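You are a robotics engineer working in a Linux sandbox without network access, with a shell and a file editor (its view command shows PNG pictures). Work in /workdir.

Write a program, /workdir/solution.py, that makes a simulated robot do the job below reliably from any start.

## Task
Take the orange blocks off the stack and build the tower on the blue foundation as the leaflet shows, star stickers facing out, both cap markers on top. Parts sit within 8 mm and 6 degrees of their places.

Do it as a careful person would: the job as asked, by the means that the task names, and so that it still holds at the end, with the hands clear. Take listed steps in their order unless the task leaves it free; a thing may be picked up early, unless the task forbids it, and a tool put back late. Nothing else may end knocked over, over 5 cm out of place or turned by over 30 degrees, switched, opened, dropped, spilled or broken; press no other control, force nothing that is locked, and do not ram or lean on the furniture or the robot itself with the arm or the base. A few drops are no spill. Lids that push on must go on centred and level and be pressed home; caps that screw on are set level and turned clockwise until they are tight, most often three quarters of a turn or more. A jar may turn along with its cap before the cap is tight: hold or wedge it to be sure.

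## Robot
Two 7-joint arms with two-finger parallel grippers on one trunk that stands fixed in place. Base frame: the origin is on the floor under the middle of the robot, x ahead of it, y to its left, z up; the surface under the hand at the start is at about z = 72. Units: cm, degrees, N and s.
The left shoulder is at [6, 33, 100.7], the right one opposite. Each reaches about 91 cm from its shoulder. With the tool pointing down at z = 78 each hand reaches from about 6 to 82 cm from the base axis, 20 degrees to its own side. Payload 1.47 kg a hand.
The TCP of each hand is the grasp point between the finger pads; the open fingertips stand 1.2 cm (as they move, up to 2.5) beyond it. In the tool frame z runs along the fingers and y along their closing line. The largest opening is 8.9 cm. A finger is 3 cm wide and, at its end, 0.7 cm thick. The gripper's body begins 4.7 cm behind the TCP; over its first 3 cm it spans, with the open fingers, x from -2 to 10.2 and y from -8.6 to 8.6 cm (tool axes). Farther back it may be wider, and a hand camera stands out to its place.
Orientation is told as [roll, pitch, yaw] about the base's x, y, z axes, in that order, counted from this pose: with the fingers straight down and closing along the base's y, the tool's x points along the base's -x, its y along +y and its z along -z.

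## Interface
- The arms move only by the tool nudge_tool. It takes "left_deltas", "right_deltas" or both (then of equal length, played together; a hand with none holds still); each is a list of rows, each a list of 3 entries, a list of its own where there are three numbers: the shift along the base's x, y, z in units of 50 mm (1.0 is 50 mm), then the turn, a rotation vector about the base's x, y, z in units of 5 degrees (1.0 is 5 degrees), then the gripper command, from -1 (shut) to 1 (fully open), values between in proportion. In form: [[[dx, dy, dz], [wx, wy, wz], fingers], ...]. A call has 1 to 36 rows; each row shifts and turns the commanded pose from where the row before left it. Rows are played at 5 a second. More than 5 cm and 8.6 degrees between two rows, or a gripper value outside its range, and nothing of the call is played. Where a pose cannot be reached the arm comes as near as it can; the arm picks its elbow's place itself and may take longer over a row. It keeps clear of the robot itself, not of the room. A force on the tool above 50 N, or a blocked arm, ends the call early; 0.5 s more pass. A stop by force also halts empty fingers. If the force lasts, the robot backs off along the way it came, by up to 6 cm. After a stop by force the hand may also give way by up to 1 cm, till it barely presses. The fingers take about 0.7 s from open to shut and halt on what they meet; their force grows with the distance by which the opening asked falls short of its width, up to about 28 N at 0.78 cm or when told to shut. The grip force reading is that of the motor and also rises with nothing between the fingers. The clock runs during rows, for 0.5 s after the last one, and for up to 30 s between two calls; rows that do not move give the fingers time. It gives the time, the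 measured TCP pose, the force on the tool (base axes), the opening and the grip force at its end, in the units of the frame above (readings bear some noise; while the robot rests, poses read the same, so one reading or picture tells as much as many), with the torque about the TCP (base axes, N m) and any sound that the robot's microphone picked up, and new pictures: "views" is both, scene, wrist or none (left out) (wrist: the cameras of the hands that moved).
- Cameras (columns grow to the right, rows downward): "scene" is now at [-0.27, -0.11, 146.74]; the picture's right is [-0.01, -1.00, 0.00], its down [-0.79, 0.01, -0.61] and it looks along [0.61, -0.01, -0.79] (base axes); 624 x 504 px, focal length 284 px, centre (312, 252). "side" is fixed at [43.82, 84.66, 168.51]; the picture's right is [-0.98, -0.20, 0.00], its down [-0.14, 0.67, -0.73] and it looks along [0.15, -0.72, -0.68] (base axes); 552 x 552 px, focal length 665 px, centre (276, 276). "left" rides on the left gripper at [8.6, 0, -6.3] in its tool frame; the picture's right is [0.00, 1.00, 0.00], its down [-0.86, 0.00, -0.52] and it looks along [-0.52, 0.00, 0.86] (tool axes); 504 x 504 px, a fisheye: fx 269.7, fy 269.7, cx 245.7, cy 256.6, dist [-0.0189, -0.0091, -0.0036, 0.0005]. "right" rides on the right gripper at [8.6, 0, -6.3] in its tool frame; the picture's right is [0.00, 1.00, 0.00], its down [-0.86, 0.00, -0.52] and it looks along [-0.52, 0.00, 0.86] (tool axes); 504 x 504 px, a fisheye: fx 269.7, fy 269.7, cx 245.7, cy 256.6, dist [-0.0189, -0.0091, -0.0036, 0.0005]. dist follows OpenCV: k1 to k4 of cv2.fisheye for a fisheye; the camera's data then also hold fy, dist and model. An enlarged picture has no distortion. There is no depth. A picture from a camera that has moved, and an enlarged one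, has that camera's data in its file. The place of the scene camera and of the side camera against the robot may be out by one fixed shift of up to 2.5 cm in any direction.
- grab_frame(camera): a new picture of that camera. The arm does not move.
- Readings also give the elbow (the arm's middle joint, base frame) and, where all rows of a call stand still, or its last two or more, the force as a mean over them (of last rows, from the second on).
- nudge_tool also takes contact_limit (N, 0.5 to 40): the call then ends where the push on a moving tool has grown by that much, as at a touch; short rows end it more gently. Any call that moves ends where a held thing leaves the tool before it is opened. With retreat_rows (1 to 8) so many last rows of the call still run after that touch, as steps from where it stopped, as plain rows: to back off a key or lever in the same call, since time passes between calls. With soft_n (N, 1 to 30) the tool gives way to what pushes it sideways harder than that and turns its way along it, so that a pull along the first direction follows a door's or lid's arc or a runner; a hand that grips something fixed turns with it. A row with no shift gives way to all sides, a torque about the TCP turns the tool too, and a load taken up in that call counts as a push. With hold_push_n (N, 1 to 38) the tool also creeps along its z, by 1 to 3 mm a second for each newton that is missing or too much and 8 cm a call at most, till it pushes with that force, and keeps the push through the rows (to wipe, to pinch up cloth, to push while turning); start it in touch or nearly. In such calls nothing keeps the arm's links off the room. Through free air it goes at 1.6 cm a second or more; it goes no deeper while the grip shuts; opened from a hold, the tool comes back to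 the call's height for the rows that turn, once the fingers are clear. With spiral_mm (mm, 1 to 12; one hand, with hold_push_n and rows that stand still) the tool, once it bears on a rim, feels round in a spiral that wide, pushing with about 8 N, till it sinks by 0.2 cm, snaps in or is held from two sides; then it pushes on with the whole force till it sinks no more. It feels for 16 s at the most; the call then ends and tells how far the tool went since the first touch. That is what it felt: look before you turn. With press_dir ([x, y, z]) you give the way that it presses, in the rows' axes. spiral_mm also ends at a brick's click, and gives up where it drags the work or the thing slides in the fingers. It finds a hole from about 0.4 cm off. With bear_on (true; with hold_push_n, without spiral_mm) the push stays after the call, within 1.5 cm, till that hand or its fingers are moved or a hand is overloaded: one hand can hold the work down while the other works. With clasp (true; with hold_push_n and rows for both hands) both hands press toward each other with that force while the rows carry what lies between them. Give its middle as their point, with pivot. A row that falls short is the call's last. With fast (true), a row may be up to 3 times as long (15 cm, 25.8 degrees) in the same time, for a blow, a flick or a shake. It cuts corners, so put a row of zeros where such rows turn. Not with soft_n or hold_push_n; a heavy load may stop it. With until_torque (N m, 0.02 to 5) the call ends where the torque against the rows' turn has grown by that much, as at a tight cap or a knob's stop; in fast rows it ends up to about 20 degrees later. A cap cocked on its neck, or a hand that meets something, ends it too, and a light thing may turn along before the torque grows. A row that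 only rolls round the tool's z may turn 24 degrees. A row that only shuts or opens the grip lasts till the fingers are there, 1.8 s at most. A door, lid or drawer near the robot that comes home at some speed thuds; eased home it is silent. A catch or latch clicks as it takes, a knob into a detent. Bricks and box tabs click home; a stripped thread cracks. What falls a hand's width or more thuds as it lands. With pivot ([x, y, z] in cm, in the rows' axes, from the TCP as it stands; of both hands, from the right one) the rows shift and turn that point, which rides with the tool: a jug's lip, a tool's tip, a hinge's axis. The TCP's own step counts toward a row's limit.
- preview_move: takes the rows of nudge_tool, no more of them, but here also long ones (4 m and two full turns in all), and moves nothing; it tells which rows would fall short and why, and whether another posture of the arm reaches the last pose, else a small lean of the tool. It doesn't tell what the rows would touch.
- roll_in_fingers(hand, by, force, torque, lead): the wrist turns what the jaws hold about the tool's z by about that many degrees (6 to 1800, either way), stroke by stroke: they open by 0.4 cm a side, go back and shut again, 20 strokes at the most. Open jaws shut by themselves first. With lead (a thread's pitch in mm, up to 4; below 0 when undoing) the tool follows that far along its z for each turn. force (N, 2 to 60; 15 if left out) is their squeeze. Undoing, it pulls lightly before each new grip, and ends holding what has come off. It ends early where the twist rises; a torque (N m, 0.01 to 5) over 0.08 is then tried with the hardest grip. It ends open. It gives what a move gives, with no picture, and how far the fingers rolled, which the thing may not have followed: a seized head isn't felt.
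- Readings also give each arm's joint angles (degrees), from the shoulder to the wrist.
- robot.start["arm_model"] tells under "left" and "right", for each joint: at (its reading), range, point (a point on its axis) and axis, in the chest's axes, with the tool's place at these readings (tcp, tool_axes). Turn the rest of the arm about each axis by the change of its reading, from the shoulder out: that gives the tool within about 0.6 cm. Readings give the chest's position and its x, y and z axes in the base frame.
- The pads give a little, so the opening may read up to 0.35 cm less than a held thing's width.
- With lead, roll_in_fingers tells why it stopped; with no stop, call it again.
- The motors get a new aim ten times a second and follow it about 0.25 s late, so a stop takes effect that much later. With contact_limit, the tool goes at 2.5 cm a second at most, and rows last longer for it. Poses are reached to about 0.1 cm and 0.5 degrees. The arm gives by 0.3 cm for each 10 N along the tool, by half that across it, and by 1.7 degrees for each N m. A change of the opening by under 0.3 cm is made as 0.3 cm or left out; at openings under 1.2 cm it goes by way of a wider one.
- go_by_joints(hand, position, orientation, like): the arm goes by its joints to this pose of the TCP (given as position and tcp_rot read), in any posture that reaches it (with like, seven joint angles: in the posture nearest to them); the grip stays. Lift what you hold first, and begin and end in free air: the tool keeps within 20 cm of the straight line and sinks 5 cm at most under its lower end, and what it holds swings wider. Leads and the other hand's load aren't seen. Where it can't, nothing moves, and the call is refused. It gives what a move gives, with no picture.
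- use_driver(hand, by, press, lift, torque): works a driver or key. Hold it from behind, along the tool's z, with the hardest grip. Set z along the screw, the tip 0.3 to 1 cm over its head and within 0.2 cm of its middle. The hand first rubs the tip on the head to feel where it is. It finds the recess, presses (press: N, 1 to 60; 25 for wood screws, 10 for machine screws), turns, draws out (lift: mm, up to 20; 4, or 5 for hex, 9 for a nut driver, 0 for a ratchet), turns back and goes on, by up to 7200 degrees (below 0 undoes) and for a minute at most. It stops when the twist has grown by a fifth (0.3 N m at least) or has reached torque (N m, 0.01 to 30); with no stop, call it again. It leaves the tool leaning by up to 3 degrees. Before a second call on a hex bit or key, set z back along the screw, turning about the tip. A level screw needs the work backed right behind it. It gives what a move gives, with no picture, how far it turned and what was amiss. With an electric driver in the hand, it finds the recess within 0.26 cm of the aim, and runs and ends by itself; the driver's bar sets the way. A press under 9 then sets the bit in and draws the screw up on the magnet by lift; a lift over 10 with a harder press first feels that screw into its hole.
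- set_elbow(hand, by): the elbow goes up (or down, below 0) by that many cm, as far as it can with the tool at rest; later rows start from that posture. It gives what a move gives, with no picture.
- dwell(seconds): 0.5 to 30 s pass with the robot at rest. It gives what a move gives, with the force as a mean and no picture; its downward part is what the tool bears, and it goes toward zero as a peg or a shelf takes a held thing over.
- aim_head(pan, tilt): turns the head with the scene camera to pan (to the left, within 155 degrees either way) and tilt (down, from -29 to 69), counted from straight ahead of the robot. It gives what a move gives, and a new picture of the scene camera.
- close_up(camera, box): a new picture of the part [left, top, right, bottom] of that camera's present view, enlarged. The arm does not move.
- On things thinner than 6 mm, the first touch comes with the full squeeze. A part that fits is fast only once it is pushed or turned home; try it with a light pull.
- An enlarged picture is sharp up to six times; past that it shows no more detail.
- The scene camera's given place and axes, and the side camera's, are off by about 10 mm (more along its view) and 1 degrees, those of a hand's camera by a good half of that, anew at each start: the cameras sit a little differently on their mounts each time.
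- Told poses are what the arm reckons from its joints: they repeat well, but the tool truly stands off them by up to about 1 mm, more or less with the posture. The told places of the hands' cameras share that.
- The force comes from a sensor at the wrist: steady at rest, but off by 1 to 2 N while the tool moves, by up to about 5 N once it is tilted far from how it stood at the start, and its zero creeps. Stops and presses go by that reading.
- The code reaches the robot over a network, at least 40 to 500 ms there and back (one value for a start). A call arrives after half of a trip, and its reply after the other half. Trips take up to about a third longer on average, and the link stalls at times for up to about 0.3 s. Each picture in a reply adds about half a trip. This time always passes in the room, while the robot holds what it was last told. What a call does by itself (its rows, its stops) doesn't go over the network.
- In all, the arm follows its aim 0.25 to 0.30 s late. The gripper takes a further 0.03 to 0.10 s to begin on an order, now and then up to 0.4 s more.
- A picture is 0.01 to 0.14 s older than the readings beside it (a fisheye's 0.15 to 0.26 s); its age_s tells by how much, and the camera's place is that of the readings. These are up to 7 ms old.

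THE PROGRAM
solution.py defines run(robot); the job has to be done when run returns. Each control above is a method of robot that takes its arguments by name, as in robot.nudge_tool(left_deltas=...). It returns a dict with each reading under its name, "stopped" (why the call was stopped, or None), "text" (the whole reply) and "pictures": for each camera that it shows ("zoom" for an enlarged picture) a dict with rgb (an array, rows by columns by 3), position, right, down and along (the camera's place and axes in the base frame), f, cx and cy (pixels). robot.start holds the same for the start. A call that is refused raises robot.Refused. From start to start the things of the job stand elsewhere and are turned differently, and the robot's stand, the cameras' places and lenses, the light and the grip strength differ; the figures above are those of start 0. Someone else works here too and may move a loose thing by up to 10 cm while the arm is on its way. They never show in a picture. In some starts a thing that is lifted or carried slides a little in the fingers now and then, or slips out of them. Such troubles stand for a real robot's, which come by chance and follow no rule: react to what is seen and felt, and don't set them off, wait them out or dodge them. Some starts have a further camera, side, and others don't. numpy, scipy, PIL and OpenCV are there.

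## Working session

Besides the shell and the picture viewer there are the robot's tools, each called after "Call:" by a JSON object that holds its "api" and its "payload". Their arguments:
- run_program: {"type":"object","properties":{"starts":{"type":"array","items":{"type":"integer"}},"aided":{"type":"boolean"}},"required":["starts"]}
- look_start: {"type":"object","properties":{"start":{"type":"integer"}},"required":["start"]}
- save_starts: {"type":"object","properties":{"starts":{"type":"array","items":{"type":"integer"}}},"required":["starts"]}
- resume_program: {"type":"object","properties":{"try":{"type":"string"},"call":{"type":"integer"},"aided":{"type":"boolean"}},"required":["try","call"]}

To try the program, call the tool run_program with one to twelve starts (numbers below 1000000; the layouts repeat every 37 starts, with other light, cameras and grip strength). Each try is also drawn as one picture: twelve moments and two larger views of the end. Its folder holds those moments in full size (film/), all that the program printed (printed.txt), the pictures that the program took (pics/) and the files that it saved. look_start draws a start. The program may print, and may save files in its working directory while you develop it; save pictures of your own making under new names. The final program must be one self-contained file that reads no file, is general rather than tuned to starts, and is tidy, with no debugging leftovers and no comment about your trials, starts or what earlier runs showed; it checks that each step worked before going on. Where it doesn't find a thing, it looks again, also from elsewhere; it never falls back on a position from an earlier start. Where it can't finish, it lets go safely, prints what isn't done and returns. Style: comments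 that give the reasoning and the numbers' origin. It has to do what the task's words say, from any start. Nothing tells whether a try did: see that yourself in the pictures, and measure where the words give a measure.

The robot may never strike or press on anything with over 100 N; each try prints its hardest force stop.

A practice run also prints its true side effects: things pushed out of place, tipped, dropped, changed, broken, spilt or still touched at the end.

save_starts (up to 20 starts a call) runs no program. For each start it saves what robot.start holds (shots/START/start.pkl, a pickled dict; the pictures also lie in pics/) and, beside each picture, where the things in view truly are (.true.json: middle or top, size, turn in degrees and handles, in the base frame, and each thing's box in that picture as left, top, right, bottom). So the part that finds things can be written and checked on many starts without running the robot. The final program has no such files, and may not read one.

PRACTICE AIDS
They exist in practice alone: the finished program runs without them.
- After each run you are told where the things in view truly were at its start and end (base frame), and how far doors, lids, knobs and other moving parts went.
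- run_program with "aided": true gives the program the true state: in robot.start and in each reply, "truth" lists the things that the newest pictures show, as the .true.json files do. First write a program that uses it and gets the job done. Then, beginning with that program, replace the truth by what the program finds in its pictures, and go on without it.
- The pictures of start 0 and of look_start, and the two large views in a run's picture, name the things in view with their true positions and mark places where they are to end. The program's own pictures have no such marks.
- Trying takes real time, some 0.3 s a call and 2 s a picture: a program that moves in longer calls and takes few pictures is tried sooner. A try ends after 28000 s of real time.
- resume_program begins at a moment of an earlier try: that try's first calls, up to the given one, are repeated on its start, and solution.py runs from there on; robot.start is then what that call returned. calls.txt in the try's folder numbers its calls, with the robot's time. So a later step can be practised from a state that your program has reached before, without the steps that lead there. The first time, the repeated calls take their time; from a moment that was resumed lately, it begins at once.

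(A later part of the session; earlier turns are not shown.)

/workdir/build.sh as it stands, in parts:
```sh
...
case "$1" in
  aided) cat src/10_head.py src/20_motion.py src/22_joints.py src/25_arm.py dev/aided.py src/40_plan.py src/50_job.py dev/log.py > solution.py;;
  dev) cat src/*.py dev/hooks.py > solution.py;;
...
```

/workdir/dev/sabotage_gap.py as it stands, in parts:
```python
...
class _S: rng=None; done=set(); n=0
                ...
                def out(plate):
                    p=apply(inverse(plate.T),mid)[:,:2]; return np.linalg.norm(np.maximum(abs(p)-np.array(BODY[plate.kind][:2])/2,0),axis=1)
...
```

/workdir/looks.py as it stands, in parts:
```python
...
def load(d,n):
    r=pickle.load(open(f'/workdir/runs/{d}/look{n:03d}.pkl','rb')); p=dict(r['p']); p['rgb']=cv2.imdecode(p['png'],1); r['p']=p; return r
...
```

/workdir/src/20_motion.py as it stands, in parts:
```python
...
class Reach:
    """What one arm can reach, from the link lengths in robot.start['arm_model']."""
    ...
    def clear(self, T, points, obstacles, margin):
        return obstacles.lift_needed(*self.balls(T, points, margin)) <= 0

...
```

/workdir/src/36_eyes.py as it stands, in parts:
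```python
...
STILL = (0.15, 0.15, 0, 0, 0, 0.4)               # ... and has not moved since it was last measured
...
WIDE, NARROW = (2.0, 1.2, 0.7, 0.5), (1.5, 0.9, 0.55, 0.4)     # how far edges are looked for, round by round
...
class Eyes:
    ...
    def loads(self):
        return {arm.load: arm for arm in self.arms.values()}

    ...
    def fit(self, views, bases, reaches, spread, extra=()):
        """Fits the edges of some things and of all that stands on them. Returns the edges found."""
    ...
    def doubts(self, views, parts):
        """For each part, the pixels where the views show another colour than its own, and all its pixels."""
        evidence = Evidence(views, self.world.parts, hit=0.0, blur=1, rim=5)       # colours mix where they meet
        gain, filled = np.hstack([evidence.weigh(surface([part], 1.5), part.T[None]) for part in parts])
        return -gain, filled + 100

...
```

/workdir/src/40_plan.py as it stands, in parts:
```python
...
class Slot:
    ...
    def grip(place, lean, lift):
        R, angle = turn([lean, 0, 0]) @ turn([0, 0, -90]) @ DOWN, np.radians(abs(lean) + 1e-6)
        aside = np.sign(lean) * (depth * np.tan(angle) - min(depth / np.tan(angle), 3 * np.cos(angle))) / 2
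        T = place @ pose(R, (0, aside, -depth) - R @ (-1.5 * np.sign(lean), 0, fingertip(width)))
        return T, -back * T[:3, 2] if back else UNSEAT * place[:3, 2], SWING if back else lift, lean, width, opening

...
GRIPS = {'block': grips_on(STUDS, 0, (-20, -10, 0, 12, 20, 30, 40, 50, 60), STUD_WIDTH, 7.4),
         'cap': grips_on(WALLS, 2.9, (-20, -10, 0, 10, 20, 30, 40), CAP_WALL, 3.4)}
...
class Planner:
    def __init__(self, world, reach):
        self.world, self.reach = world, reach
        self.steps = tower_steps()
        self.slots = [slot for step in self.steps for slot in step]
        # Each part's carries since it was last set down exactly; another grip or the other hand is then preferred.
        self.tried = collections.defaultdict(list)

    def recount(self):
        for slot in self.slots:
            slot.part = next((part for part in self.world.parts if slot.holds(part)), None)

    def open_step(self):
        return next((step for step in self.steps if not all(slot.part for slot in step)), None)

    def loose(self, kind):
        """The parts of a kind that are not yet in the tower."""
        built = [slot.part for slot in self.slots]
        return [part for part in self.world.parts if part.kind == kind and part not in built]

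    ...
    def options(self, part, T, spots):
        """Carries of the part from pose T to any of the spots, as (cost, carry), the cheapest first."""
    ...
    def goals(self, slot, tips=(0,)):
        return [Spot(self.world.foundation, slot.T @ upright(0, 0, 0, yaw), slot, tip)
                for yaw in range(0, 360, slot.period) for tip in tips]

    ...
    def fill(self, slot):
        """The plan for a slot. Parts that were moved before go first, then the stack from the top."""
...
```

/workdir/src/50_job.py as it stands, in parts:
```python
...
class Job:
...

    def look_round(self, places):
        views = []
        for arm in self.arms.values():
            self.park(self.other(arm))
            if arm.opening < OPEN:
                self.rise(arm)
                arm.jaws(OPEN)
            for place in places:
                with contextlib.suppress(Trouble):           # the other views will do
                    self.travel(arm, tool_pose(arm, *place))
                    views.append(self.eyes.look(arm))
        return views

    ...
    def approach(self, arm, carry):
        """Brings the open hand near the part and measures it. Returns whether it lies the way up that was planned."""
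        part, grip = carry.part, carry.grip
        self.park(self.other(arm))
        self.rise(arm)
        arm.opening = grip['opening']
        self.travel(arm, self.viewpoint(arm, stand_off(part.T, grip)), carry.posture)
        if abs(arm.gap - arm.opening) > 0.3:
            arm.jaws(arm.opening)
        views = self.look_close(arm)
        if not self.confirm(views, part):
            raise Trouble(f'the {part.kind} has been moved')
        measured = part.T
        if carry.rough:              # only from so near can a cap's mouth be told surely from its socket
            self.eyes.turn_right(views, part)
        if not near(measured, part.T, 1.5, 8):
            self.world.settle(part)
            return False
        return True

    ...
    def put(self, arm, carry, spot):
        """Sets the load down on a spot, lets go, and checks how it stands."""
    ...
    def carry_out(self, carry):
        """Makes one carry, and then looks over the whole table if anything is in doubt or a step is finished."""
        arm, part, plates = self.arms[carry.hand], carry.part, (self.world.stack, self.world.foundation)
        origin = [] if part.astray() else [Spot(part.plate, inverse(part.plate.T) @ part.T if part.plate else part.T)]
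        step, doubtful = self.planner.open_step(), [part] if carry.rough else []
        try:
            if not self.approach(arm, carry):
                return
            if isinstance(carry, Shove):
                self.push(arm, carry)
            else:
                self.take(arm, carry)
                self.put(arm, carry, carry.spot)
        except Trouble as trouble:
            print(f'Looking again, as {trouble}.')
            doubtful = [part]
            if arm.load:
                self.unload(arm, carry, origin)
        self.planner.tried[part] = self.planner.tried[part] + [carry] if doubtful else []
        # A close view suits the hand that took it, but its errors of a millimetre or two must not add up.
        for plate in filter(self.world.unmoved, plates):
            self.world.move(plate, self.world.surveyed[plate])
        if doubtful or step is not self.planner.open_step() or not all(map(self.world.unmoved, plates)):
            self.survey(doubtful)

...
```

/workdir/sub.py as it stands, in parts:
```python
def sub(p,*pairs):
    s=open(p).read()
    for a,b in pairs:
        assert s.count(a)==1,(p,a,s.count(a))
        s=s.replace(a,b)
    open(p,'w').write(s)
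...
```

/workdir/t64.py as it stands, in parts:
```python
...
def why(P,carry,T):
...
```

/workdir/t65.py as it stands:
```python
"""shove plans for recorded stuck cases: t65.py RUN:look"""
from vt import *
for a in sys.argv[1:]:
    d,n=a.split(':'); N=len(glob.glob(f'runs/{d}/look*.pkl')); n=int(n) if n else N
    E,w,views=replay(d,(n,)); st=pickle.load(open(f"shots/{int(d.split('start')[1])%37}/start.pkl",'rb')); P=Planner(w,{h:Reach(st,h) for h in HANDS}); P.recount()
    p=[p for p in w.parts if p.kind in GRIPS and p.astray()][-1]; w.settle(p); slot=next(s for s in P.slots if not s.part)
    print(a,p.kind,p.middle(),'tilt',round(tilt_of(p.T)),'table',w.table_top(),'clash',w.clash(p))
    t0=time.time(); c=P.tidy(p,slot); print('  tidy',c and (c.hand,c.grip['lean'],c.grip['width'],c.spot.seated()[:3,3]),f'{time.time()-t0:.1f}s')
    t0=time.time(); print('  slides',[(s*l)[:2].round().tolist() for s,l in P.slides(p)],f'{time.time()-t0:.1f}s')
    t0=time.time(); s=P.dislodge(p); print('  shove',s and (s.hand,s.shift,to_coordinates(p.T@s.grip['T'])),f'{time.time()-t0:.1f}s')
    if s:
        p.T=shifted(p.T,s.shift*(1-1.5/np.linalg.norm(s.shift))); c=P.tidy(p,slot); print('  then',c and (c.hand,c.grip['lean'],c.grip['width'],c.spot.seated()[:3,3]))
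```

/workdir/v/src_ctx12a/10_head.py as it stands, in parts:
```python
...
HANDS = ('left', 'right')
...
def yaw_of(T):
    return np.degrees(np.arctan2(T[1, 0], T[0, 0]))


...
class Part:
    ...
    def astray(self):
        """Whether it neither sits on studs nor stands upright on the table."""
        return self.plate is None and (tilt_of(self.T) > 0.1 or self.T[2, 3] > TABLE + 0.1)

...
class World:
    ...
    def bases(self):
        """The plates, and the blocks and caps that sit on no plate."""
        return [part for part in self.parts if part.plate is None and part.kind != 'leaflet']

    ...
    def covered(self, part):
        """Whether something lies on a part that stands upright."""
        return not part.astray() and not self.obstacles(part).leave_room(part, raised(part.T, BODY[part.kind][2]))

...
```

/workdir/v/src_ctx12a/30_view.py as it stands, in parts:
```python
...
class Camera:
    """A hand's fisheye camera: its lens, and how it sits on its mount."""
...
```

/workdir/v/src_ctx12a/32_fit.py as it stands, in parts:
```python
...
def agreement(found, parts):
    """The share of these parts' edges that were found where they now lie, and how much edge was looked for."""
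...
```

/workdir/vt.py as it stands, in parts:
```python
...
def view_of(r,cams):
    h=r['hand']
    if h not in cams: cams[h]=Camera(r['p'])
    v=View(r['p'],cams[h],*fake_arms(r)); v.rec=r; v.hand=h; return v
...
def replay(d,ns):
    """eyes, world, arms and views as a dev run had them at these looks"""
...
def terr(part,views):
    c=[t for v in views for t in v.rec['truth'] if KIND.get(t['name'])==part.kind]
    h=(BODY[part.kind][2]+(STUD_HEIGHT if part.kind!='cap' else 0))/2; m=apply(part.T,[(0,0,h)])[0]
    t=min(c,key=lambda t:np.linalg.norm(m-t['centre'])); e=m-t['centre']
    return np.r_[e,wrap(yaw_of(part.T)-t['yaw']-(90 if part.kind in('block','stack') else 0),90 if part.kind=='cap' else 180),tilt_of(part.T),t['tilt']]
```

```bash
cd /workdir && python3 - <<'EOF'
import json,numpy as np
L=[json.loads(l) for l in open('runs/029_start468/log.jsonl')]
for r in L[340:392]:
    q=r['reply']; hs=[k.split('_')[0] for k in r['args'] if k.endswith('deltas')] or ([r['args']['hand']] if 'hand' in r['args'] else [])
    B=[(t[0][:4],*np.round(t[1],1).tolist(),t[3]) for t in q['truth'] if 'block' in t[0] and (np.hypot(t[1][0]-58,t[1][1]+9)<3 or t[1][2]<70 or t[3]>1)]
    if hs: h=hs[0]; print(r['n'],q['t'],h[0],r['call'][:5],np.round(q[h+'_position'],1).tolist(),'g',q[h+'_finger_gap'],q[h+'_contact_force'],B,(q['stopped'] or '')[:40],[x for x in q['extra'] if 'ound' in x or 'thud' in x][:1])
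    else: print(r['n'],'   look',r['args'],B)
EOF
```

```text
341 788.6 r go_by [45.9, -8.0, 124.0] g 8.87 [-0.1, -0.1, -0.4] [('prac', 58.0, -8.8, 91.5, 0)]  []
342    look {'camera': 'right'} [('prac', 58.0, -8.8, 91.5, 0)]
343 803.0 r go_by [42.1, 15.8, 107.5] g 8.87 [0.0, -0.3, -0.6] [('prac', 58.0, -8.8, 91.5, 0)]  []
344 805.2 r nudge [42.1, 15.8, 95.8] g 7.35 [0.0, -0.2, -0.4] [('prac', 58.0, -8.8, 91.5, 0)]  []
345    look {'camera': 'right'} [('prac', 58.0, -8.8, 91.5, 0)]
346    look {'camera': 'left'} [('prac', 58.0, -8.8, 91.5, 0)]
347 811.7 r nudge [42.0, 15.4, 87.6] g 7.35 [-0.1, -0.4, -0.6] [('prac', 58.0, -8.8, 91.5, 0)]  []
348 813.2 r nudge [42.0, 15.4, 87.7] g 5.28 [0.0, -0.1, 0.0] [('prac', 58.0, -8.8, 91.5, 0)]  []
349 815.0 r nudge [42.0, 15.4, 91.4] g 5.28 [-0.1, -0.3, -2.6] [('prac', 58.0, -8.8, 91.5, 0)]  []
350 816.6 r nudge [40.4, 15.4, 91.4] g 5.28 [-0.1, -0.2, -2.1] [('prac', 58.0, -8.8, 91.5, 0)]  []
351 819.3 r nudge [42.0, 12.3, 101.0] g 5.28 [-0.2, -0.1, -2.2] [('prac', 58.0, -8.8, 91.5, 0)]  []
352 820.6 r nudge [42.0, 12.3, 101.0] g 7.39 [0.0, -0.2, -0.5] [('prac', 58.0, -8.9, 91.5, 0), ('star', 48.1, 5.1, 80.9, 28)]  ['heard: thud']
353 822.6 r nudge [42.0, 12.3, 110.1] g 7.39 [0.2, -0.1, -0.4] [('prac', 58.0, -8.9, 91.5, 0), ('star', 48.1, 5.1, 80.9, 28)]  []
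354 828.2 r go_by [34.0, -44.0, 126.0] g 7.39 [-0.2, -0.2, 0.1] [('prac', 58.0, -8.9, 91.5, 0), ('star', 48.1, 5.1, 80.9, 28)]  []
355 829.4 l go_by [30.0, 52.0, 124.0] g 8.87 [0.0, -1.2, 1.0] [('prac', 58.0, -8.9, 91.5, 0), ('star', 48.1, 5.1, 80.9, 28)]  []
356    look {'camera': 'left'} [('prac', 58.0, -8.9, 91.5, 0), ('star', 48.1, 5.1, 80.9, 28)]
357 831.6 l go_by [52.1, 42.0, 124.0] g 8.87 [-0.3, -0.8, 0.6] [('prac', 58.0, -8.9, 91.5, 0), ('star', 48.1, 5.1, 80.9, 28)]  []
358    look {'camera': 'left'} [('prac', 58.0, -8.9, 91.5, 0), ('star', 48.1, 5.1, 80.9, 28)]
359 835.5 l go_by [58.0, 30.0, 124.0] g 8.87 [1.6, -0.3, 0.5] [('prac', 58.0, -8.9, 91.5, 0), ('star', 48.1, 5.1, 80.9, 28)]  []
360    look {'camera': 'left'} [('prac', 58.0, -8.9, 91.5, 0), ('star', 48.1, 5.1, 80.9, 28)]
361 838.4 l go_by [56.0, 10.0, 124.0] g 8.87 [0.2, -0.4, 0.2] [('prac', 58.0, -8.9, 91.5, 0), ('star', 48.1, 5.1, 80.9, 28)]  []
362    look {'camera': 'left'} [('prac', 58.0, -8.9, 91.5, 0), ('star', 48.1, 5.1, 80.9, 28)]
363 841.2 l go_by [36.0, 18.1, 124.0] g 8.87 [1.0, -0.5, 0.8] [('prac', 58.0, -8.9, 91.5, 0), ('star', 48.1, 5.1, 80.9, 28)]  []
364    look {'camera': 'left'} [('prac', 58.0, -8.9, 91.5, 0), ('star', 48.1, 5.1, 80.9, 28)]
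365 845.3 l go_by [34.0, 44.1, 126.0] g 8.87 [-0.7, -1.2, 1.0] [('prac', 58.0, -8.9, 91.5, 0), ('star', 48.1, 5.1, 80.9, 28)]  []
366 846.6 r nudge [34.0, -44.0, 126.0] g 8.87 [-0.3, -0.2, 0.2] [('prac', 58.0, -8.9, 91.5, 0), ('star', 48.1, 5.1, 80.9, 28)]  []
367 847.8 r go_by [30.0, -52.0, 124.0] g 8.87 [-0.3, -0.1, 0.0] [('prac', 58.0, -8.9, 91.5, 0), ('star', 48.1, 5.1, 80.9, 28)]  []
368    look {'camera': 'right'} [('prac', 58.0, -8.9, 91.5, 0), ('star', 48.1, 5.1, 80.9, 28)]
369 850.1 r go_by [52.1, -42.0, 124.0] g 8.87 [-0.2, -0.6, 0.1] [('prac', 58.0, -8.9, 91.5, 0), ('star', 48.1, 5.1, 80.9, 28)]  []
370    look {'camera': 'right'} [('prac', 58.0, -8.9, 91.5, 0), ('star', 48.1, 5.1, 80.9, 28)]
371 854.0 r go_by [58.0, -30.0, 124.0] g 8.87 [-0.3, -0.1, -0.3] [('prac', 58.0, -8.9, 91.5, 0), ('star', 48.1, 5.1, 80.9, 28)]  []
372    look {'camera': 'right'} [('prac', 58.0, -8.9, 91.5, 0), ('star', 48.1, 5.1, 80.9, 28)]
373 857.0 r go_by [56.0, -10.0, 124.0] g 8.87 [-0.2, -0.2, -0.2] [('prac', 58.0, -8.9, 91.5, 0), ('star', 48.1, 5.1, 80.9, 28)]  []
374    look {'camera': 'right'} [('prac', 58.0, -8.9, 91.5, 0), ('star', 48.1, 5.1, 80.9, 28)]
375 859.7 r go_by [36.0, -18.0, 124.0] g 8.87 [0.2, -0.4, 0.2] [('prac', 58.0, -8.9, 91.5, 0), ('star', 48.1, 5.1, 80.9, 28)]  []
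376    look {'camera': 'right'} [('prac', 58.0, -8.9, 91.5, 0), ('star', 48.1, 5.1, 80.9, 28)]
377 885.0 r go_by [43.9, 0.4, 107.5] g 8.87 [-0.1, -0.5, -0.2] [('prac', 58.0, -8.9, 91.5, 0), ('star', 48.1, 5.1, 80.9, 28)]  []
378 887.4 r nudge [44.6, -3.3, 93.2] g 7.39 [-0.1, -0.4, -0.1] [('prac', 58.0, -8.9, 91.5, 0), ('star', 48.1, 5.1, 80.9, 28)]  []
379    look {'camera': 'right'} [('prac', 58.0, -8.9, 91.5, 0), ('star', 48.1, 5.1, 80.9, 28)]
380    look {'camera': 'left'} [('prac', 58.0, -8.9, 91.5, 0), ('star', 48.1, 5.1, 80.9, 28)]
381 893.6 r nudge [44.0, 0.2, 86.0] g 7.39 [-0.3, -0.7, -0.1] [('prac', 58.0, -8.9, 91.5, 0), ('star', 48.1, 5.1, 80.9, 28)]  []
382 895.5 r nudge [44.0, 0.3, 86.0] g 5.32 [0.0, -0.6, -0.2] [('prac', 58.0, -8.9, 91.5, 0), ('star', 48.1, 5.1, 80.9, 28)]  []
383 897.2 r nudge [44.0, 0.2, 89.6] g 5.32 [-0.4, 0.6, -3.5] [('prac', 58.2, -9.2, 92.1, 3), ('star', 48.0, 5.1, 84.5, 28)]  []
384 898.6 r nudge [42.6, -0.4, 89.6] g 5.32 [0.0, 0.4, -3.3] [('prac', 58.0, -9.3, 92.2, 4), ('star', 46.6, 4.5, 84.5, 28)]  []
385 904.8 r nudge [62.7, -26.6, 112.3] g 5.32 [-0.3, -0.3, -2.0] [('prac', 58.8, 17.9, 5.0, 90)]  ['heard: thud']
386    look {'camera': 'right'} [('prac', 58.8, 17.9, 5.0, 90)]
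387    look {'camera': 'left'} [('prac', 58.8, 17.9, 5.0, 90)]
388 910.8 r nudge [62.7, -26.9, 107.9] g 5.32 [-0.1, -0.3, -0.1] [('prac', 58.8, 17.9, 5.0, 90)] stopped in row 14 (right hand): the forc []
389 912.4 r nudge [62.8, -26.9, 107.8] g 7.35 [-0.3, 0.0, -0.1] [('prac', 58.8, 17.9, 5.0, 90)]  []
390 914.8 r nudge [62.7, -26.9, 116.0] g 7.35 [0.1, -0.3, -0.5] [('prac', 58.8, 17.9, 5.0, 90)]  []
391    look {'camera': 'right'} [('prac', 58.8, 17.9, 5.0, 90)]
392    look {'camera': 'left'} [('prac', 58.8, 17.9, 5.0, 90)]
```

```bash
cd /workdir && for s in 463 465; do echo == $s; cut -c1-170 runs/029_start$s/out.txt | grep -v -E "touch .* above|foundation \[|confirm foundation ok" | grep -B8 -A14 "out of reach"; echo ...; cut -c1-170 runs/029_start$s/out.txt | grep -v -E "touch .* above|foundation \[|confirm foundation ok" | tail -24; done; grep -B5 -A3 "fell short" runs/029_start464/out.txt | cut -c1-170
```

```text
== 463
   [104] confirm block ok err 0.07 -0.15 0.05 yaw -0.3 tilt 0/0 0.91/49 grp 0.88 0.9s
SABOTAGE block at [66.2 14.  90.9] after 20
Looking again, as sabotage.
   [114] review, missing [] 19.2s
       block [64.8 17.9 83. ] err -0.03 -0.10 0.02 yaw -0.0 tilt 42/43 on None astray [   5.  -62. -160.]
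t=715 call 309 next: right block [64.8 17.9 83. ] lean 60 w 5.3 tip 0.0 -> ('rest', array([ 31.2, -57. ,  72. ]), 0) 0.5s
   [116] confirm block ok err -0.19 0.05 0.06 yaw -0.1 tilt 43/43 0.91/72 grp 0.91 0.9s
   [118] grip ok err -0.08 0.18 0.06 yaw -0.6 tilt 51/52 0.76/79 grp 0.76 gap 5.31 2.4s
Looking again, as the place for the block is now out of reach.
   [120] grip ok err -0.09 0.08 0.01 yaw -0.4 tilt 52/52 0.77/79 grp 0.77 gap 5.31 2.1s
   [122] grip ok err 0.15 0.24 0.04 yaw 0.3 tilt 12/13 0.93/70 grp 0.93 gap 5.31 1.9s
   [124] confirm block ok err 0.12 0.12 0.05 yaw -0.2 tilt 0/0 0.94/73 grp 0.94 0.6s
   [134] review, missing [] 17.8s
t=833 call 354 next: right block [ 30.6 -65.2  72. ] lean 0 w 5.3 tip 0 -> step 4, block 1 0.6s
   [136] confirm block ok err -0.12 -0.05 0.05 yaw -0.3 tilt 0/0 0.94/126 grp 0.94 0.6s
   [138] grip ok err -0.18 0.15 0.18 yaw 0.1 tilt 0/0 0.78/45 grp 0.78 gap 5.28 0.4s
   [140] confirm block ok err -0.14 0.10 0.05 yaw 0.2 tilt 0/0 0.81/64 grp 0.73 1.5s
t=891 call 371 next: left block [65.9 32.  75. ] lean 0 w 5.3 tip 0 -> step 4, block 2 0.3s
   [142] confirm block ok err 0.02 0.04 0.05 yaw -0.1 tilt 0/0 0.75/161 grp 0.82 1.1s
SABOTAGE block at [64.6 30.1 80.6] after 4
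Looking again, as sabotage.
   [152] review, missing [] 18.5s
       block [64.  29.6 78.5] err -0.04 -0.03 -0.05 yaw -0.1 tilt 45/45 on None astray [45.  4.  8.]
...
Looking again, as sabotage.
   [302] review, missing [] 16.3s
       cap [24.1 -1.9 76.5] err -0.02 0.10 0.25 yaw -19.2 tilt 90/90 on None astray [50. 93. 94.]
t=2009 call 807 next: left cap [24.1 -1.9 76.5] lean 0 w 8.6 tip 0.0 -> ('rest', array([31.2, -1. , 72. ]), 0) 2.7s
   [304] confirm cap ok err 0.10 0.00 0.05 yaw -19.3 tilt 90/90 0.65/96 grp 0.65 1.2s
t=2037 call 812 next: left cap [32.   3.2 76.3] lean 0 w 8.6 tip 0.0 -> ('rest', array([63.2, 19.7, 81.8]), 90) 18.9s
   [306] confirm cap ok err 0.36 0.18 0.09 yaw -19.0 tilt 90/90 0.91/90 grp 0.91 1.2s
t=2067 call 817 next: left cap [24.4 -1.9 76.4] lean 0 w 8.6 tip 0.0 -> ('rest', array([31.2, -1. , 72. ]), 0) 2.6s
   [308] confirm cap ok err 0.31 0.15 0.23 yaw -18.9 tilt 90/90 0.78/97 grp 0.78 1.0s
t=2080 call 822 next: left cap [32.2  3.4 76.6] lean 0 w 8.6 tip 0.0 -> ('rest', array([63.2, 19.7, 81.8]), 90) 16.9s
   [310] confirm cap ok err 0.26 0.16 0.16 yaw -18.7 tilt 89/90 0.93/90 grp 0.93 1.2s
   [320] review, missing [] 18.0s
       cap [63.1 20.5 82.1] err 0.01 -0.03 0.29 yaw -27.1 tilt 90/90 on None astray [   0.  127. -127.]
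t=2172 call 856 next: left cap [63.1 20.5 82.1] lean 0 w 8.6 tip 0.0 -> ('rest', array([75.2, -5. , 72. ]), 0) 0.5s
   [322] confirm cap ok err 0.05 -0.12 0.26 yaw -26.9 tilt 90/90 0.91/79 grp 0.91 1.2s
   [324] grip ok err 0.04 0.16 0.19 yaw -0.2 tilt 1/0 0.81/32 grp 0.81 gap 8.61 3.1s
   [326] confirm cap ok err 0.03 0.09 0.00 yaw 0.0 tilt 0/0 0.95/58 grp 0.95 1.0s
   [336] review, missing [] 16.3s
next: nothing 0.5s
   [346] review, missing [] 9.3s
next: nothing 0.5s
Not done: step 6, front cap.
done t 2343 real 4391 looks 346
verdict [0.15, 0.22, 0.32, 0.26, 0.26, 0.17, 0.18, 0.06, 0.16, 0.22, 0.18, 14.43] [True, True]
== 465
   [156] confirm block ok err 0.18 -0.10 0.05 yaw -0.2 tilt 0/0 0.78/96 grp 0.77 1.4s
SABOTAGE block at [71.  46.8 88.6] after 10
Looking again, as sabotage.
   [166] review, missing [] 18.9s
       block [70.8 49.2 82.5] err 0.07 -0.03 -0.03 yaw -13.3 tilt 89/90 on None astray [-89.  -3.   4.]
t=1076 call 445 next: left block [70.8 49.2 82.5] lean 85 w 5.3 tip 0.0 -> ('rest', array([70. , 14.4, 72. ]), 0) 0.3s
   [168] confirm block ok err 0.16 -0.10 -0.02 yaw -13.8 tilt 90/90 0.92/112 grp 0.92 1.0s
   [170] grip ok err 0.04 -0.08 0.06 yaw -0.2 tilt 26/26 0.89/48 grp 0.89 gap 5.31 3.6s
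Looking again, as the place for the block is now out of reach.
   [172] grip ok err 0.05 -0.14 0.06 yaw -0.1 tilt 26/26 0.91/48 grp 0.91 gap 5.31 3.2s
   [174] grip ok err 0.00 -0.21 -0.06 yaw -0.4 tilt 1/1 0.92/74 grp 0.92 gap 5.31 2.9s
   [176] confirm block ok err 0.06 -0.27 0.05 yaw -0.4 tilt 0/0 0.96/73 grp 0.86 1.4s
   [186] review, missing [] 20.7s
t=1195 call 488 next: right block [50.9  9.5 95.4] lean 12 w 5.3 tip 0 -> step 4, block 1 0.2s
   [188] confirm block ok err 0.19 -0.12 0.05 yaw -0.5 tilt 0/0 0.86/60 grp 0.66 1.4s
   [190] grip ok err 0.07 -0.07 0.06 yaw -0.4 tilt 0/0 0.91/44 grp 0.91 gap 5.25 0.5s
   [192] confirm block ok err 0.11 -0.11 0.05 yaw -0.5 tilt 0/0 0.93/58 grp 0.78 1.4s
   [202] review, missing [] 10.8s
t=1288 call 528 next: left block* [52.3 32.4 75. ] lean 0 w 5.3 tip 0 -> step 5, back starred block 0.8s
   [204] confirm block ok err -0.03 -0.03 0.05 yaw 0.1 tilt 0/0 0.87/81 grp 0.79 0.9s
   [206] grip ok err 0.01 -0.16 0.08 yaw -0.4 tilt 0/0 0.75/50 grp 0.75 gap 5.25 0.4s
   [208] confirm block ok err 0.13 -0.38 0.05 yaw -0.2 tilt 0/0 0.71/64 grp 0.79 1.0s
t=1339 call 546 next: left block* [72.6 35.4 75. ] lean 0 w 5.3 tip 0 -> step 5, front starred block 0.3s
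...
   [274] confirm block ok err -0.26 1.60 -0.79 yaw 0.1 tilt 161/109 BIG 0.68/87 grp 0.68 1.3s
t=1798 call 725 next: left block* [59.7 44.4 83.9] lean 85 w 5.3 tip 0.0 -> ('rest', array([70. , 18.4, 72. ]), 0) 0.4s
   [276] confirm block ok err -0.01 -0.10 0.07 yaw 0.4 tilt 109/109 0.61/74 grp 0.61 1.3s
t=1808 call 730 next: left block* [60.8 37.9 87.1] lean 0 w 4.300000000000001 tip 0.0 -> ('rest', array([62. , 43.5, 82.6]), 90) 3.1s
   [278] confirm block ok err -0.27 1.64 -0.77 yaw 0.1 tilt 161/109 BIG 0.66/88 grp 0.66 1.4s
t=1820 call 735 next: left block* [59.7 44.4 83.9] lean 85 w 5.3 tip 0.0 -> ('rest', array([70. , 18.4, 72. ]), 0) 0.4s
   [280] confirm block ok err -0.00 -0.12 0.04 yaw 0.3 tilt 109/109 0.64/74 grp 0.64 1.3s
t=1830 call 740 next: left block* [60.8 37.9 87. ] lean 0 w 4.300000000000001 tip 0.0 -> ('rest', array([62. , 43.5, 82.6]), 90) 3.3s
   [282] confirm block ok err -0.27 1.59 -0.78 yaw 0.2 tilt 161/109 BIG 0.67/87 grp 0.67 1.3s
t=1844 call 745 next: left block* [59.7 44.4 83.9] lean 85 w 5.3 tip 0.0 -> ('rest', array([70. , 18.4, 72. ]), 0) 0.4s
   [284] confirm block ok err -0.01 -0.10 0.03 yaw -0.0 tilt 109/109 0.65/75 grp 0.65 1.3s
t=1854 call 750 next: left block* [60.7 37.9 87. ] lean 0 w 4.300000000000001 tip 0.0 -> ('rest', array([62. , 43.5, 82.6]), 90) 3.4s
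   [286] confirm block ok err -0.28 1.62 -0.77 yaw 0.2 tilt 161/109 BIG 0.67/88 grp 0.67 1.3s
t=1866 call 755 next: left block* [59.7 44.4 83.9] lean 85 w 5.3 tip 0.0 -> ('rest', array([70. , 18.4, 72. ]), 0) 0.4s
   [288] confirm block ok err 0.02 -0.10 0.11 yaw 0.2 tilt 109/109 0.65/74 grp 0.65 1.0s
t=1876 call 760 next: left block* [60.8 37.9 87.1] lean 0 w 4.300000000000001 tip 0.0 -> ('rest', array([62. , 43.5, 82.6]), 90) 3.4s
   [290] confirm block ok err -0.25 1.64 -0.78 yaw 0.2 tilt 161/109 BIG 0.69/88 grp 0.69 1.2s
t=1889 call 765 next: left block* [59.7 44.4 83.9] lean 85 w 5.3 tip 0.0 -> ('rest', array([70. , 18.4, 72. ]), 0) 0.3s
   [292] confirm block ok err 0.03 -0.10 0.10 yaw 0.4 tilt 109/109 0.64/74 grp 0.64 1.1s
t=1898 call 770 next: left block* [60.8 37.9 87.1] lean 0 w 4.300000000000001 tip 0.0 -> ('rest', array([62. , 43.5, 82.6]), 90) 3.2s
   [294] confirm block ok err -0.26 1.60 -0.76 yaw 0.2 tilt 161/109 BIG 0.68/88 grp 0.68 1.1s
Not done: step 5, front starred block; step 6, back cap; step 6, front cap.
done t 1918 real 3539 looks 294
verdict [0.22, 0.18, 0.11, 0.27, 0.15, 0.11, 0.32, 0.09, 0.24, 10.53, 51.58, 41.84] [True, True]
Looking again, as sabotage.
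   [34] review, missing [] 22.5s
       foundation [ 67.6 -15.   72. ] err -0.25 -0.00 -0.05 yaw -0.2 tilt 0/0 on None  
       block [52.1 32.3 92.8] err 0.05 0.06 0.08 yaw 0.5 tilt 90/90 on None astray [ 79. -50. -50.]
t=191 call 92 next: right block [52.1 32.3 92.8] lean 20 w 5.3 tip 0.0 -> ('rest', array([43.7,  5.5, 72. ]), 0) 0.7s
Looking again, as the right arm fell short by 7.4 cm and 0 degrees.
   [44] review, missing [] 17.1s
       foundation [ 67.6 -15.   72. ] err -0.25 -0.00 -0.05 yaw -0.2 tilt 0/0 on None  
       block [52.1 32.3 92.8] err 0.07 0.05 0.06 yaw 0.7 tilt 91/90 on None astray [ 80. -51. -50.]
```

```bash
cd /workdir && cat > t71.py <<'EOF'
"""flips at the close view"""
import re,glob
for d in sorted(glob.glob('runs/0[12]*_start*')):
    try: L=open(d+'/out.txt').read().split('\n')
    except Exception: continue
    n=0
    for i,l in enumerate(L[:-3]):
        if 'next:' in l and 'confirm' in L[i+1] and 'next:' in L[i+2]:
            n+=1
            if n<=3: print(d[5:],'|',L[i+1].strip()[:78],'| ->',L[i+3].strip()[7:75] if 'confirm' in L[i+3] else L[i+3][:30],'|',L[i+4].strip()[:40])
EOF
python3 t71.py; python3 t65.py 029_start463:346 2>&1 | tail; cat t64.py
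```

```text
022_start407 | [84] confirm cap ok err -0.41 -0.25 0.04 yaw -4.7 tilt 91/90 0.94/100 grp 0.94 | -> SABO tilt 90 carries 2 STUCK | Not done: step 2, block 1; step 2, block
022_start410 | [24] confirm cap ok err 0.57 -0.10 0.06 yaw -0.5 tilt 107/74 BIG 0.81/111 grp  | -> SABO tilt 109 carries 2 STUCK | [26] confirm cap ok err -0.06 -0.11 0.00
022_start413 | [48] confirm cap ok err 0.06 -0.50 0.04 yaw 0.0 tilt 90/90 BIG 0.65/101 grp 0. | -> nfirm cap ok err -0.00 0.14 0.17 yaw -0.0 tilt 91/90 0.72/64 grp 0.7 | touch 0.39 above goal; stopped in row 23
022_start415 | [90] confirm cap ok err 0.35 0.08 0.08 yaw 42.1 tilt 91/90 0.78/102 grp 0.78 0 | -> SABO tilt 90 carries 2 STUCK | [92] confirm cap ok err 0.03 -0.04 0.00 
022_start416 | [36] confirm cap ok err -0.27 -0.08 0.30 yaw 0.4 tilt 90/90 0.90/114 grp 0.90  | -> SABO tilt 89 carries 2 STUCK | [38] confirm cap ok err -0.10 0.06 0.00 
024_start436 | [42] confirm block ok err -0.10 0.04 0.13 yaw -11.2 tilt 90/90 0.80/43 grp 0.8 | -> nfirm block ok err -0.39 1.28 -1.24 yaw -10.8 tilt 179/90 BIG 0.45/6 | t=270 call 119 next: left block [49.1 26
024_start436 | [44] confirm block ok err -0.39 1.28 -1.24 yaw -10.8 tilt 179/90 BIG 0.45/64 g | -> nfirm block ok err -0.04 0.03 0.06 yaw -10.6 tilt 90/90 0.85/43 grp  | t=276 call 124 next: left block [50.1 21
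024_start436 | [46] confirm block ok err -0.04 0.03 0.06 yaw -10.6 tilt 90/90 0.85/43 grp 0.8 | -> nfirm block ok err -0.31 1.33 1.47 yaw -10.6 tilt 0/90 BIG 0.71/56 g | Looking again, as the grip on a block fa
024_start437 | [194] confirm cap ok err 0.49 0.21 -0.02 yaw -0.2 tilt 90/90 BIG 0.79/89 grp 0 | -> onfirm cap ok err -0.49 -0.32 -0.02 yaw 0.3 tilt 90/90 BIG 0.93/97 g | [198] grip ok err -0.20 0.23 0.12 yaw 0.
024_start439 | [24] confirm block ok err 0.02 -0.14 0.07 yaw 0.3 tilt 47/47 0.74/61 grp 0.74  | -> nfirm block ok err 0.03 -0.19 0.05 yaw 0.2 tilt 0/0 0.85/53 grp 0.79 | SABOTAGE block at [70.3 14.9 90.8] after
024_start439 | [38] confirm block ok err 0.13 0.11 -1.57 yaw 0.4 tilt 138/47 BIG 0.48/46 grp  | -> nfirm block ok err 0.09 -0.15 0.08 yaw 0.2 tilt 48/47 0.87/57 grp 0. | [42] grip ok err -0.00 -0.05 0.18 yaw 0.
024_start439 | [130] confirm block ok err 0.01 -0.01 0.11 yaw -0.0 tilt 43/44 0.74/63 grp 0.7 | -> onfirm block ok err 0.40 -1.70 -1.70 yaw 0.1 tilt 137/44 BIG 0.70/56 | touch 2.88 above goal; stopped in row 16
029_start461 | [170] confirm block ok err -0.05 -0.18 -0.06 yaw -0.5 tilt 63/62 0.70/95 grp 0 | -> onfirm block ok err 0.20 1.59 0.56 yaw 0.1 tilt 28/62 BIG 0.60/105 g | Looking again, as the grip on a block fa
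029_start461 | [184] confirm block ok err -0.07 -0.24 -0.17 yaw 0.4 tilt 62/62 0.65/94 grp 0. | -> onfirm block ok err 0.23 1.64 0.49 yaw 0.1 tilt 28/62 BIG 0.80/91 gr | Looking again, as the grip on a block fa
029_start462 | [234] confirm cap ok err 0.49 -0.01 0.03 yaw 0.4 tilt 91/90 0.79/97 grp 0.79 1 | -> onfirm cap ok err 0.42 -0.01 0.00 yaw 0.4 tilt 90/90 0.79/100 grp 0. | touch 3.81 above goal; stopped in row 16
029_start463 | [244] confirm cap ok err 0.06 0.27 0.17 yaw -0.4 tilt 90/90 0.94/34 grp 0.94 1 | -> onfirm cap ok err -0.01 0.30 0.22 yaw -0.7 tilt 88/90 1.00/34 grp 1. | touch 4.51 above goal; stopped in row 15
029_start463 | [304] confirm cap ok err 0.10 0.00 0.05 yaw -19.3 tilt 90/90 0.65/96 grp 0.65  | -> onfirm cap ok err 0.36 0.18 0.09 yaw -19.0 tilt 90/90 0.91/90 grp 0. | t=2067 call 817 next: left cap [24.4 -1.
029_start463 | [306] confirm cap ok err 0.36 0.18 0.09 yaw -19.0 tilt 90/90 0.91/90 grp 0.91  | -> onfirm cap ok err 0.31 0.15 0.23 yaw -18.9 tilt 90/90 0.78/97 grp 0. | t=2080 call 822 next: left cap [32.2  3.
029_start465 | [234] confirm block ok err -0.06 -0.07 0.18 yaw 0.3 tilt 180/180 0.86/83 grp 0 | -> onfirm block ok err -0.03 -0.07 0.17 yaw 0.1 tilt 180/180 0.89/80 gr | touch 3.96 above goal; stopped in row 16
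029_start465 | [248] confirm block ok err 0.01 -0.14 0.07 yaw 0.4 tilt 109/109 0.66/75 grp 0. | -> onfirm block ok err -0.27 1.61 -0.76 yaw 0.1 tilt 161/109 BIG 0.67/8 | t=1663 call 665 next: left block* [59.7 
029_start465 | [250] confirm block ok err -0.27 1.61 -0.76 yaw 0.1 tilt 161/109 BIG 0.67/86 g | -> onfirm block ok err -0.01 -0.05 0.14 yaw 0.3 tilt 109/109 0.66/74 gr | t=1673 call 670 next: left block* [60.8 
029_start470 | [228] confirm cap ok err -0.20 0.10 0.08 yaw 0.7 tilt 89/90 0.78/109 grp 0.78  | -> onfirm cap ok err 0.27 -0.17 0.05 yaw -0.1 tilt 91/90 0.81/56 grp 0. | [232] grip ok err 0.19 -0.01 -0.03 yaw -
Traceback (most recent call last):
  File "/workdir/t65.py", line 6, in <module>
    p=[p for p in w.parts if p.kind in GRIPS and p.astray()][-1]; w.settle(p); slot=next(s for s in P.slots if not s.part)
      ~~~~~~~~~~~~~~~~~~~~~~~~~~~~~~~~~~~~~~~~~~~~~~~~~~~~~~^^^^
IndexError: list index out of range
"""why do the options of a stray fail: t64.py RUN:look [fallen]"""
from vt import *
import collections
def why(P,carry,T):
    reach, grip, hold, goal = P.reach[carry.hand], carry.grip, carry.hold, carry.spot.released()
    hover, hull, obstacles = P.errand(carry, inverse(hold['T']), carry.spot)
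    grasp, release = T @ grip['T'], goal @ hold['T']
    lifted = shifted(grasp, P.sidestep(carry.part, T) + (0, 0, grip['lift']))
    hand, everything = hand_points(grip['opening']), P.world.obstacles()
    ways = [next(reach.routes(reach.perch(Q, everything), off, hand, obstacles, *EMPTY_ROOM), None)
            for Q, off in ((grasp, stand_off(T, grip)), (raised(release, 9), stand_off(goal, hold)))]
    if ways[0] is None: return 'no way in'
    if ways[1] is None: return 'no way out'
    paths=list(itertools.islice(reach.routes(lifted, hover, hull, obstacles, MARGINS[0], 1.5), 0, 12, 4))
    if not paths: return 'no route'
    for path in paths:
        chain = np.vstack([along(ways[0]), [grasp], along(path), [release], along(ways[1][::-1])])
        carry.posture, room = reach.joints.posture(chain, obstacles)
        if room > 0.3: return 'OK'
    return f'posture {room:.1f}'
if __name__=='__main__':
  for a in sys.argv[1:]:
    d,n=a.split(':'); N=len(glob.glob(f'runs/{d}/look*.pkl')); n=int(n) if n else N
    E,w,views=replay(d,(n,)); st=pickle.load(open(f"shots/{int(d.split('start')[1])%37}/start.pkl",'rb')); P=Planner(w,{h:Reach(st,h) for h in HANDS}); P.recount()
    p=[p for p in w.parts if p.kind in GRIPS and p.astray()][-1]; w.settle(p)
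    print(a,p.kind,p.middle(),'tilt',tilt_of(p.T),'walls',w.walls)
    for q in w.parts: print('   ',q.kind,q.T[:3,3],round(yaw_of(q.T)))
    for F in (40,0):
        import vt; vt.FALLEN=F
        o=P.options(p,p.T,P.flat_spots(p)); print(' FALLEN',F,len(o))
        print(collections.Counter((c.hand,int(c.grip['lean']),why(P,c,p.T)) for _,c in o[:8]+o[8::len(o)//30+1]))
```

```bash
cd /workdir && cat > t72.py <<'EOF'
from t64 import *
d,n=sys.argv[1].split(':'); n=int(n)
E,w,views=replay(d,(n,)); st=pickle.load(open(f"shots/{int(d.split('start')[1])%37}/start.pkl",'rb')); P=Planner(w,{h:Reach(st,h) for h in HANDS}); P.recount()
slot=next(s for s in P.slots if not s.part); print(slot.name,(w.foundation.T@slot.T)[:3,3],w.walls)
for p in P.loose(slot.kind):
    print(p.kind,p.T[:3,3],round(yaw_of(p.T)),p.astray(),w.covered(p))
    o=P.options(p,p.T,P.goals(slot)); print(len(o),collections.Counter((c.hand,int(c.grip['lean']),why(P,c,p.T)) for _,c in o[:8]+o[8::len(o)//30+1]))
    print(P.fill(slot))
EOF
OMP_NUM_THREADS=1 python3 t72.py 029_start463:346; grep -n -E "next:|Looking|SABO" runs/029_start463/out.txt | sed -n '/step 6/,$p' | cut -c1-150
```

```text
step 6, front cap [ 45.05 -17.53 105.6 ] (np.float64(93.96722994883689), np.float64(-92.53500215775216))
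cap [75.16 -5.2  72.  ] -135 False False
7 Counter({('left', 40, 'OK'): 4, ('left', 30, 'OK'): 3})
(np.float64(5.564821084951307), <vt.Carry object at 0x7faf140ade10>)
123:t=1284 call 544 next: right cap [ 46.3 -48.4  72. ] lean 0 w 0.8 tip 0 -> step 6, front cap 0.8s
125:SABOTAGE cap at [ 46.2 -46.2  87.3] after 14
126:Looking again, as sabotage.
130:t=1362 call 578 next: right cap [ 58.1 -51.4  72. ] lean 0 w 0.8 tip 0 -> step 6, back cap 0.7s
133:Looking again, as the grip on a cap failed.
137:t=1440 call 609 next: right cap [ 54.8 -49.1  76.7] lean 0 w 8.6 tip 0.0 -> ('rest', array([ 47.9, -49.7,  76.3]), 90) 14.1s
143:t=1544 call 643 next: right cap [ 46.6 -48.2  76.4] lean 0 w 8.6 tip 0.0 -> ('rest', array([42.1, 17.6, 75. ]), 0) 1.7s
145:t=1571 call 647 next: right cap [ 53.1 -54.8  76.4] lean 0 w 8.6 tip 0.0 -> ('rest', array([ 54.6, -56.3,  76.3]), 90) 22.9s
151:t=1668 call 682 next: right cap [ 49.4 -50.7  76.8] lean 0 w 8.6 tip 0.0 -> ('rest', array([ 47.9, -49.7,  76.3]), 90) 14.9s
157:t=1770 call 716 next: right cap [ 46.8 -48.8  76.5] lean 0 w 8.6 tip 0.0 -> ('rest', array([42.1, 17.6, 75. ]), 0) 1.7s
165:t=1890 call 755 next: right cap [ 59.3 -63.   72. ] lean 0 w 0.8 tip 0 -> step 6, back cap 0.7s
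171:t=1939 call 771 next: left cap [42.4 17.8 75. ] lean 20 w 0.8 tip 0 -> step 6, front cap 0.1s
173:SABOTAGE cap at [43.6  3.6 87.9] after 20
174:Looking again, as sabotage.
178:t=2009 call 807 next: left cap [24.1 -1.9 76.5] lean 0 w 8.6 tip 0.0 -> ('rest', array([31.2, -1. , 72. ]), 0) 2.7s
180:t=2037 call 812 next: left cap [32.   3.2 76.3] lean 0 w 8.6 tip 0.0 -> ('rest', array([63.2, 19.7, 81.8]), 90) 18.9s
182:t=2067 call 817 next: left cap [24.4 -1.9 76.4] lean 0 w 8.6 tip 0.0 -> ('rest', array([31.2, -1. , 72. ]), 0) 2.6s
184:t=2080 call 822 next: left cap [32.2  3.4 76.6] lean 0 w 8.6 tip 0.0 -> ('rest', array([63.2, 19.7, 81.8]), 90) 16.9s
190:t=2172 call 856 next: left cap [63.1 20.5 82.1] lean 0 w 8.6 tip 0.0 -> ('rest', array([75.2, -5. , 72. ]), 0) 0.5s
197:next: nothing 0.5s
200:next: nothing 0.5s
```

```bash
cd /workdir && cat > /tmp/e2.py <<'EOF'
import sys; sys.path.insert(0,'/workdir')
from sub import sub
sub('src/50_job.py',
("""        if carry.rough:              # only from so near can a cap's mouth be told surely from its socket
""","""        if carry.rough and part.kind == 'cap':       # only from so near can its mouth be told surely from its socket
"""),
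("""        step, doubtful = self.planner.open_step(), [part] if carry.rough else []
        try:
""","""        step, doubtful = self.planner.open_step(), [part] if carry.rough else []
        self.planner.tried[part].append(carry)
        try:
"""),
("""                self.put(arm, carry, carry.spot)
        except Trouble as trouble:
""","""                self.put(arm, carry, carry.spot)
                if not part.astray():
                    self.planner.tried[part].clear()
        except Trouble as trouble:
"""),
("""        self.planner.tried[part] = self.planner.tried[part] + [carry] if doubtful else []
""",""))
sub('src/40_plan.py',
("""        # Each part's carries since it was last set down exactly; another grip or the other hand is then preferred.
""","""        # Each part's carries since it was last set down upright; another grip or the other hand is then preferred.
"""))
EOF
python3 /tmp/e2.py; cat src/32_fit.py | sed -n '/^def agreement/,/^def [a-z]*(/p' | head -40; cat > t73.py <<'EOF'
"""per-part evidence in surveys (world as at the following look)"""
from vt import *
import re
rows=[]
for name in sys.argv[1:]:
    L=open(f'runs/{name}/out.txt').read()
    N=len(glob.glob(f'runs/{name}/look*.pkl'))
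    for n in map(int,re.findall(r'\[(\d+)\] review, missing \[\]',L)):
        if n>=N or n<12: continue
        try: E,w,_=replay(name,[n+1]); recs=[load(name,k) for k in range(n-9,n+1)]
        except Exception as e: continue
        if any('look_round' not in r['where'] for r in recs): continue
        for q in recs:
            if q['hand'] not in E.cameras: E.cameras[q['hand']]=Camera(q['p']); E.cameras[q['hand']].mount=q['mounts'][q['hand']]
        views=[view_of(q,E.cameras) for q in recs]
        found=E.fit(views,w.bases(),NARROW[2:],STILL)
        parts=[p for p in w.parts if p.kind in GRIPS]
        ag,fi=E.doubts(views,parts)
        for p,a,f in zip(parts,ag,fi):
            s,h=agreement(found,[p]); e=np.linalg.norm(terr(p,views)[:3])
            print(name,n,p.kind,p.plate.kind if p.plate else None,int(w.covered(p)),f'{s:.2f} {h:.0f} {a/f:.3f} {f:.0f} {e:.1f}',flush=True)
EOF
(OMP_NUM_THREADS=1 python3 t73.py 029_start468 029_start459 029_start460 029_start462 029_start464 > /tmp/m/a.txt 2>&1 &); OMP_NUM_THREADS=1 timeout 500 python3 t73.py 029_start466 029_start467 029_start469 029_start470 029_start463 > /tmp/m/b.txt 2>&1; wc -l /tmp/m/a.txt /tmp/m/b.txt
```

```text
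def agreement(found, parts):
    """The share of these parts' edges that were found where they now lie, and how much edge was looked for."""
    got = hoped = 0.0
    for view, part, marks in found:
        if part in parts:
            got += marks['trust'] @ (abs(misses(view, part, marks)[0]) < 0.12 + marks['pixel_size'])
            hoped += marks['hoped'].sum()
    return got / (hoped + 1e-9), hoped
  720 /tmp/m/a.txt
  756 /tmp/m/b.txt
 1476 total
```

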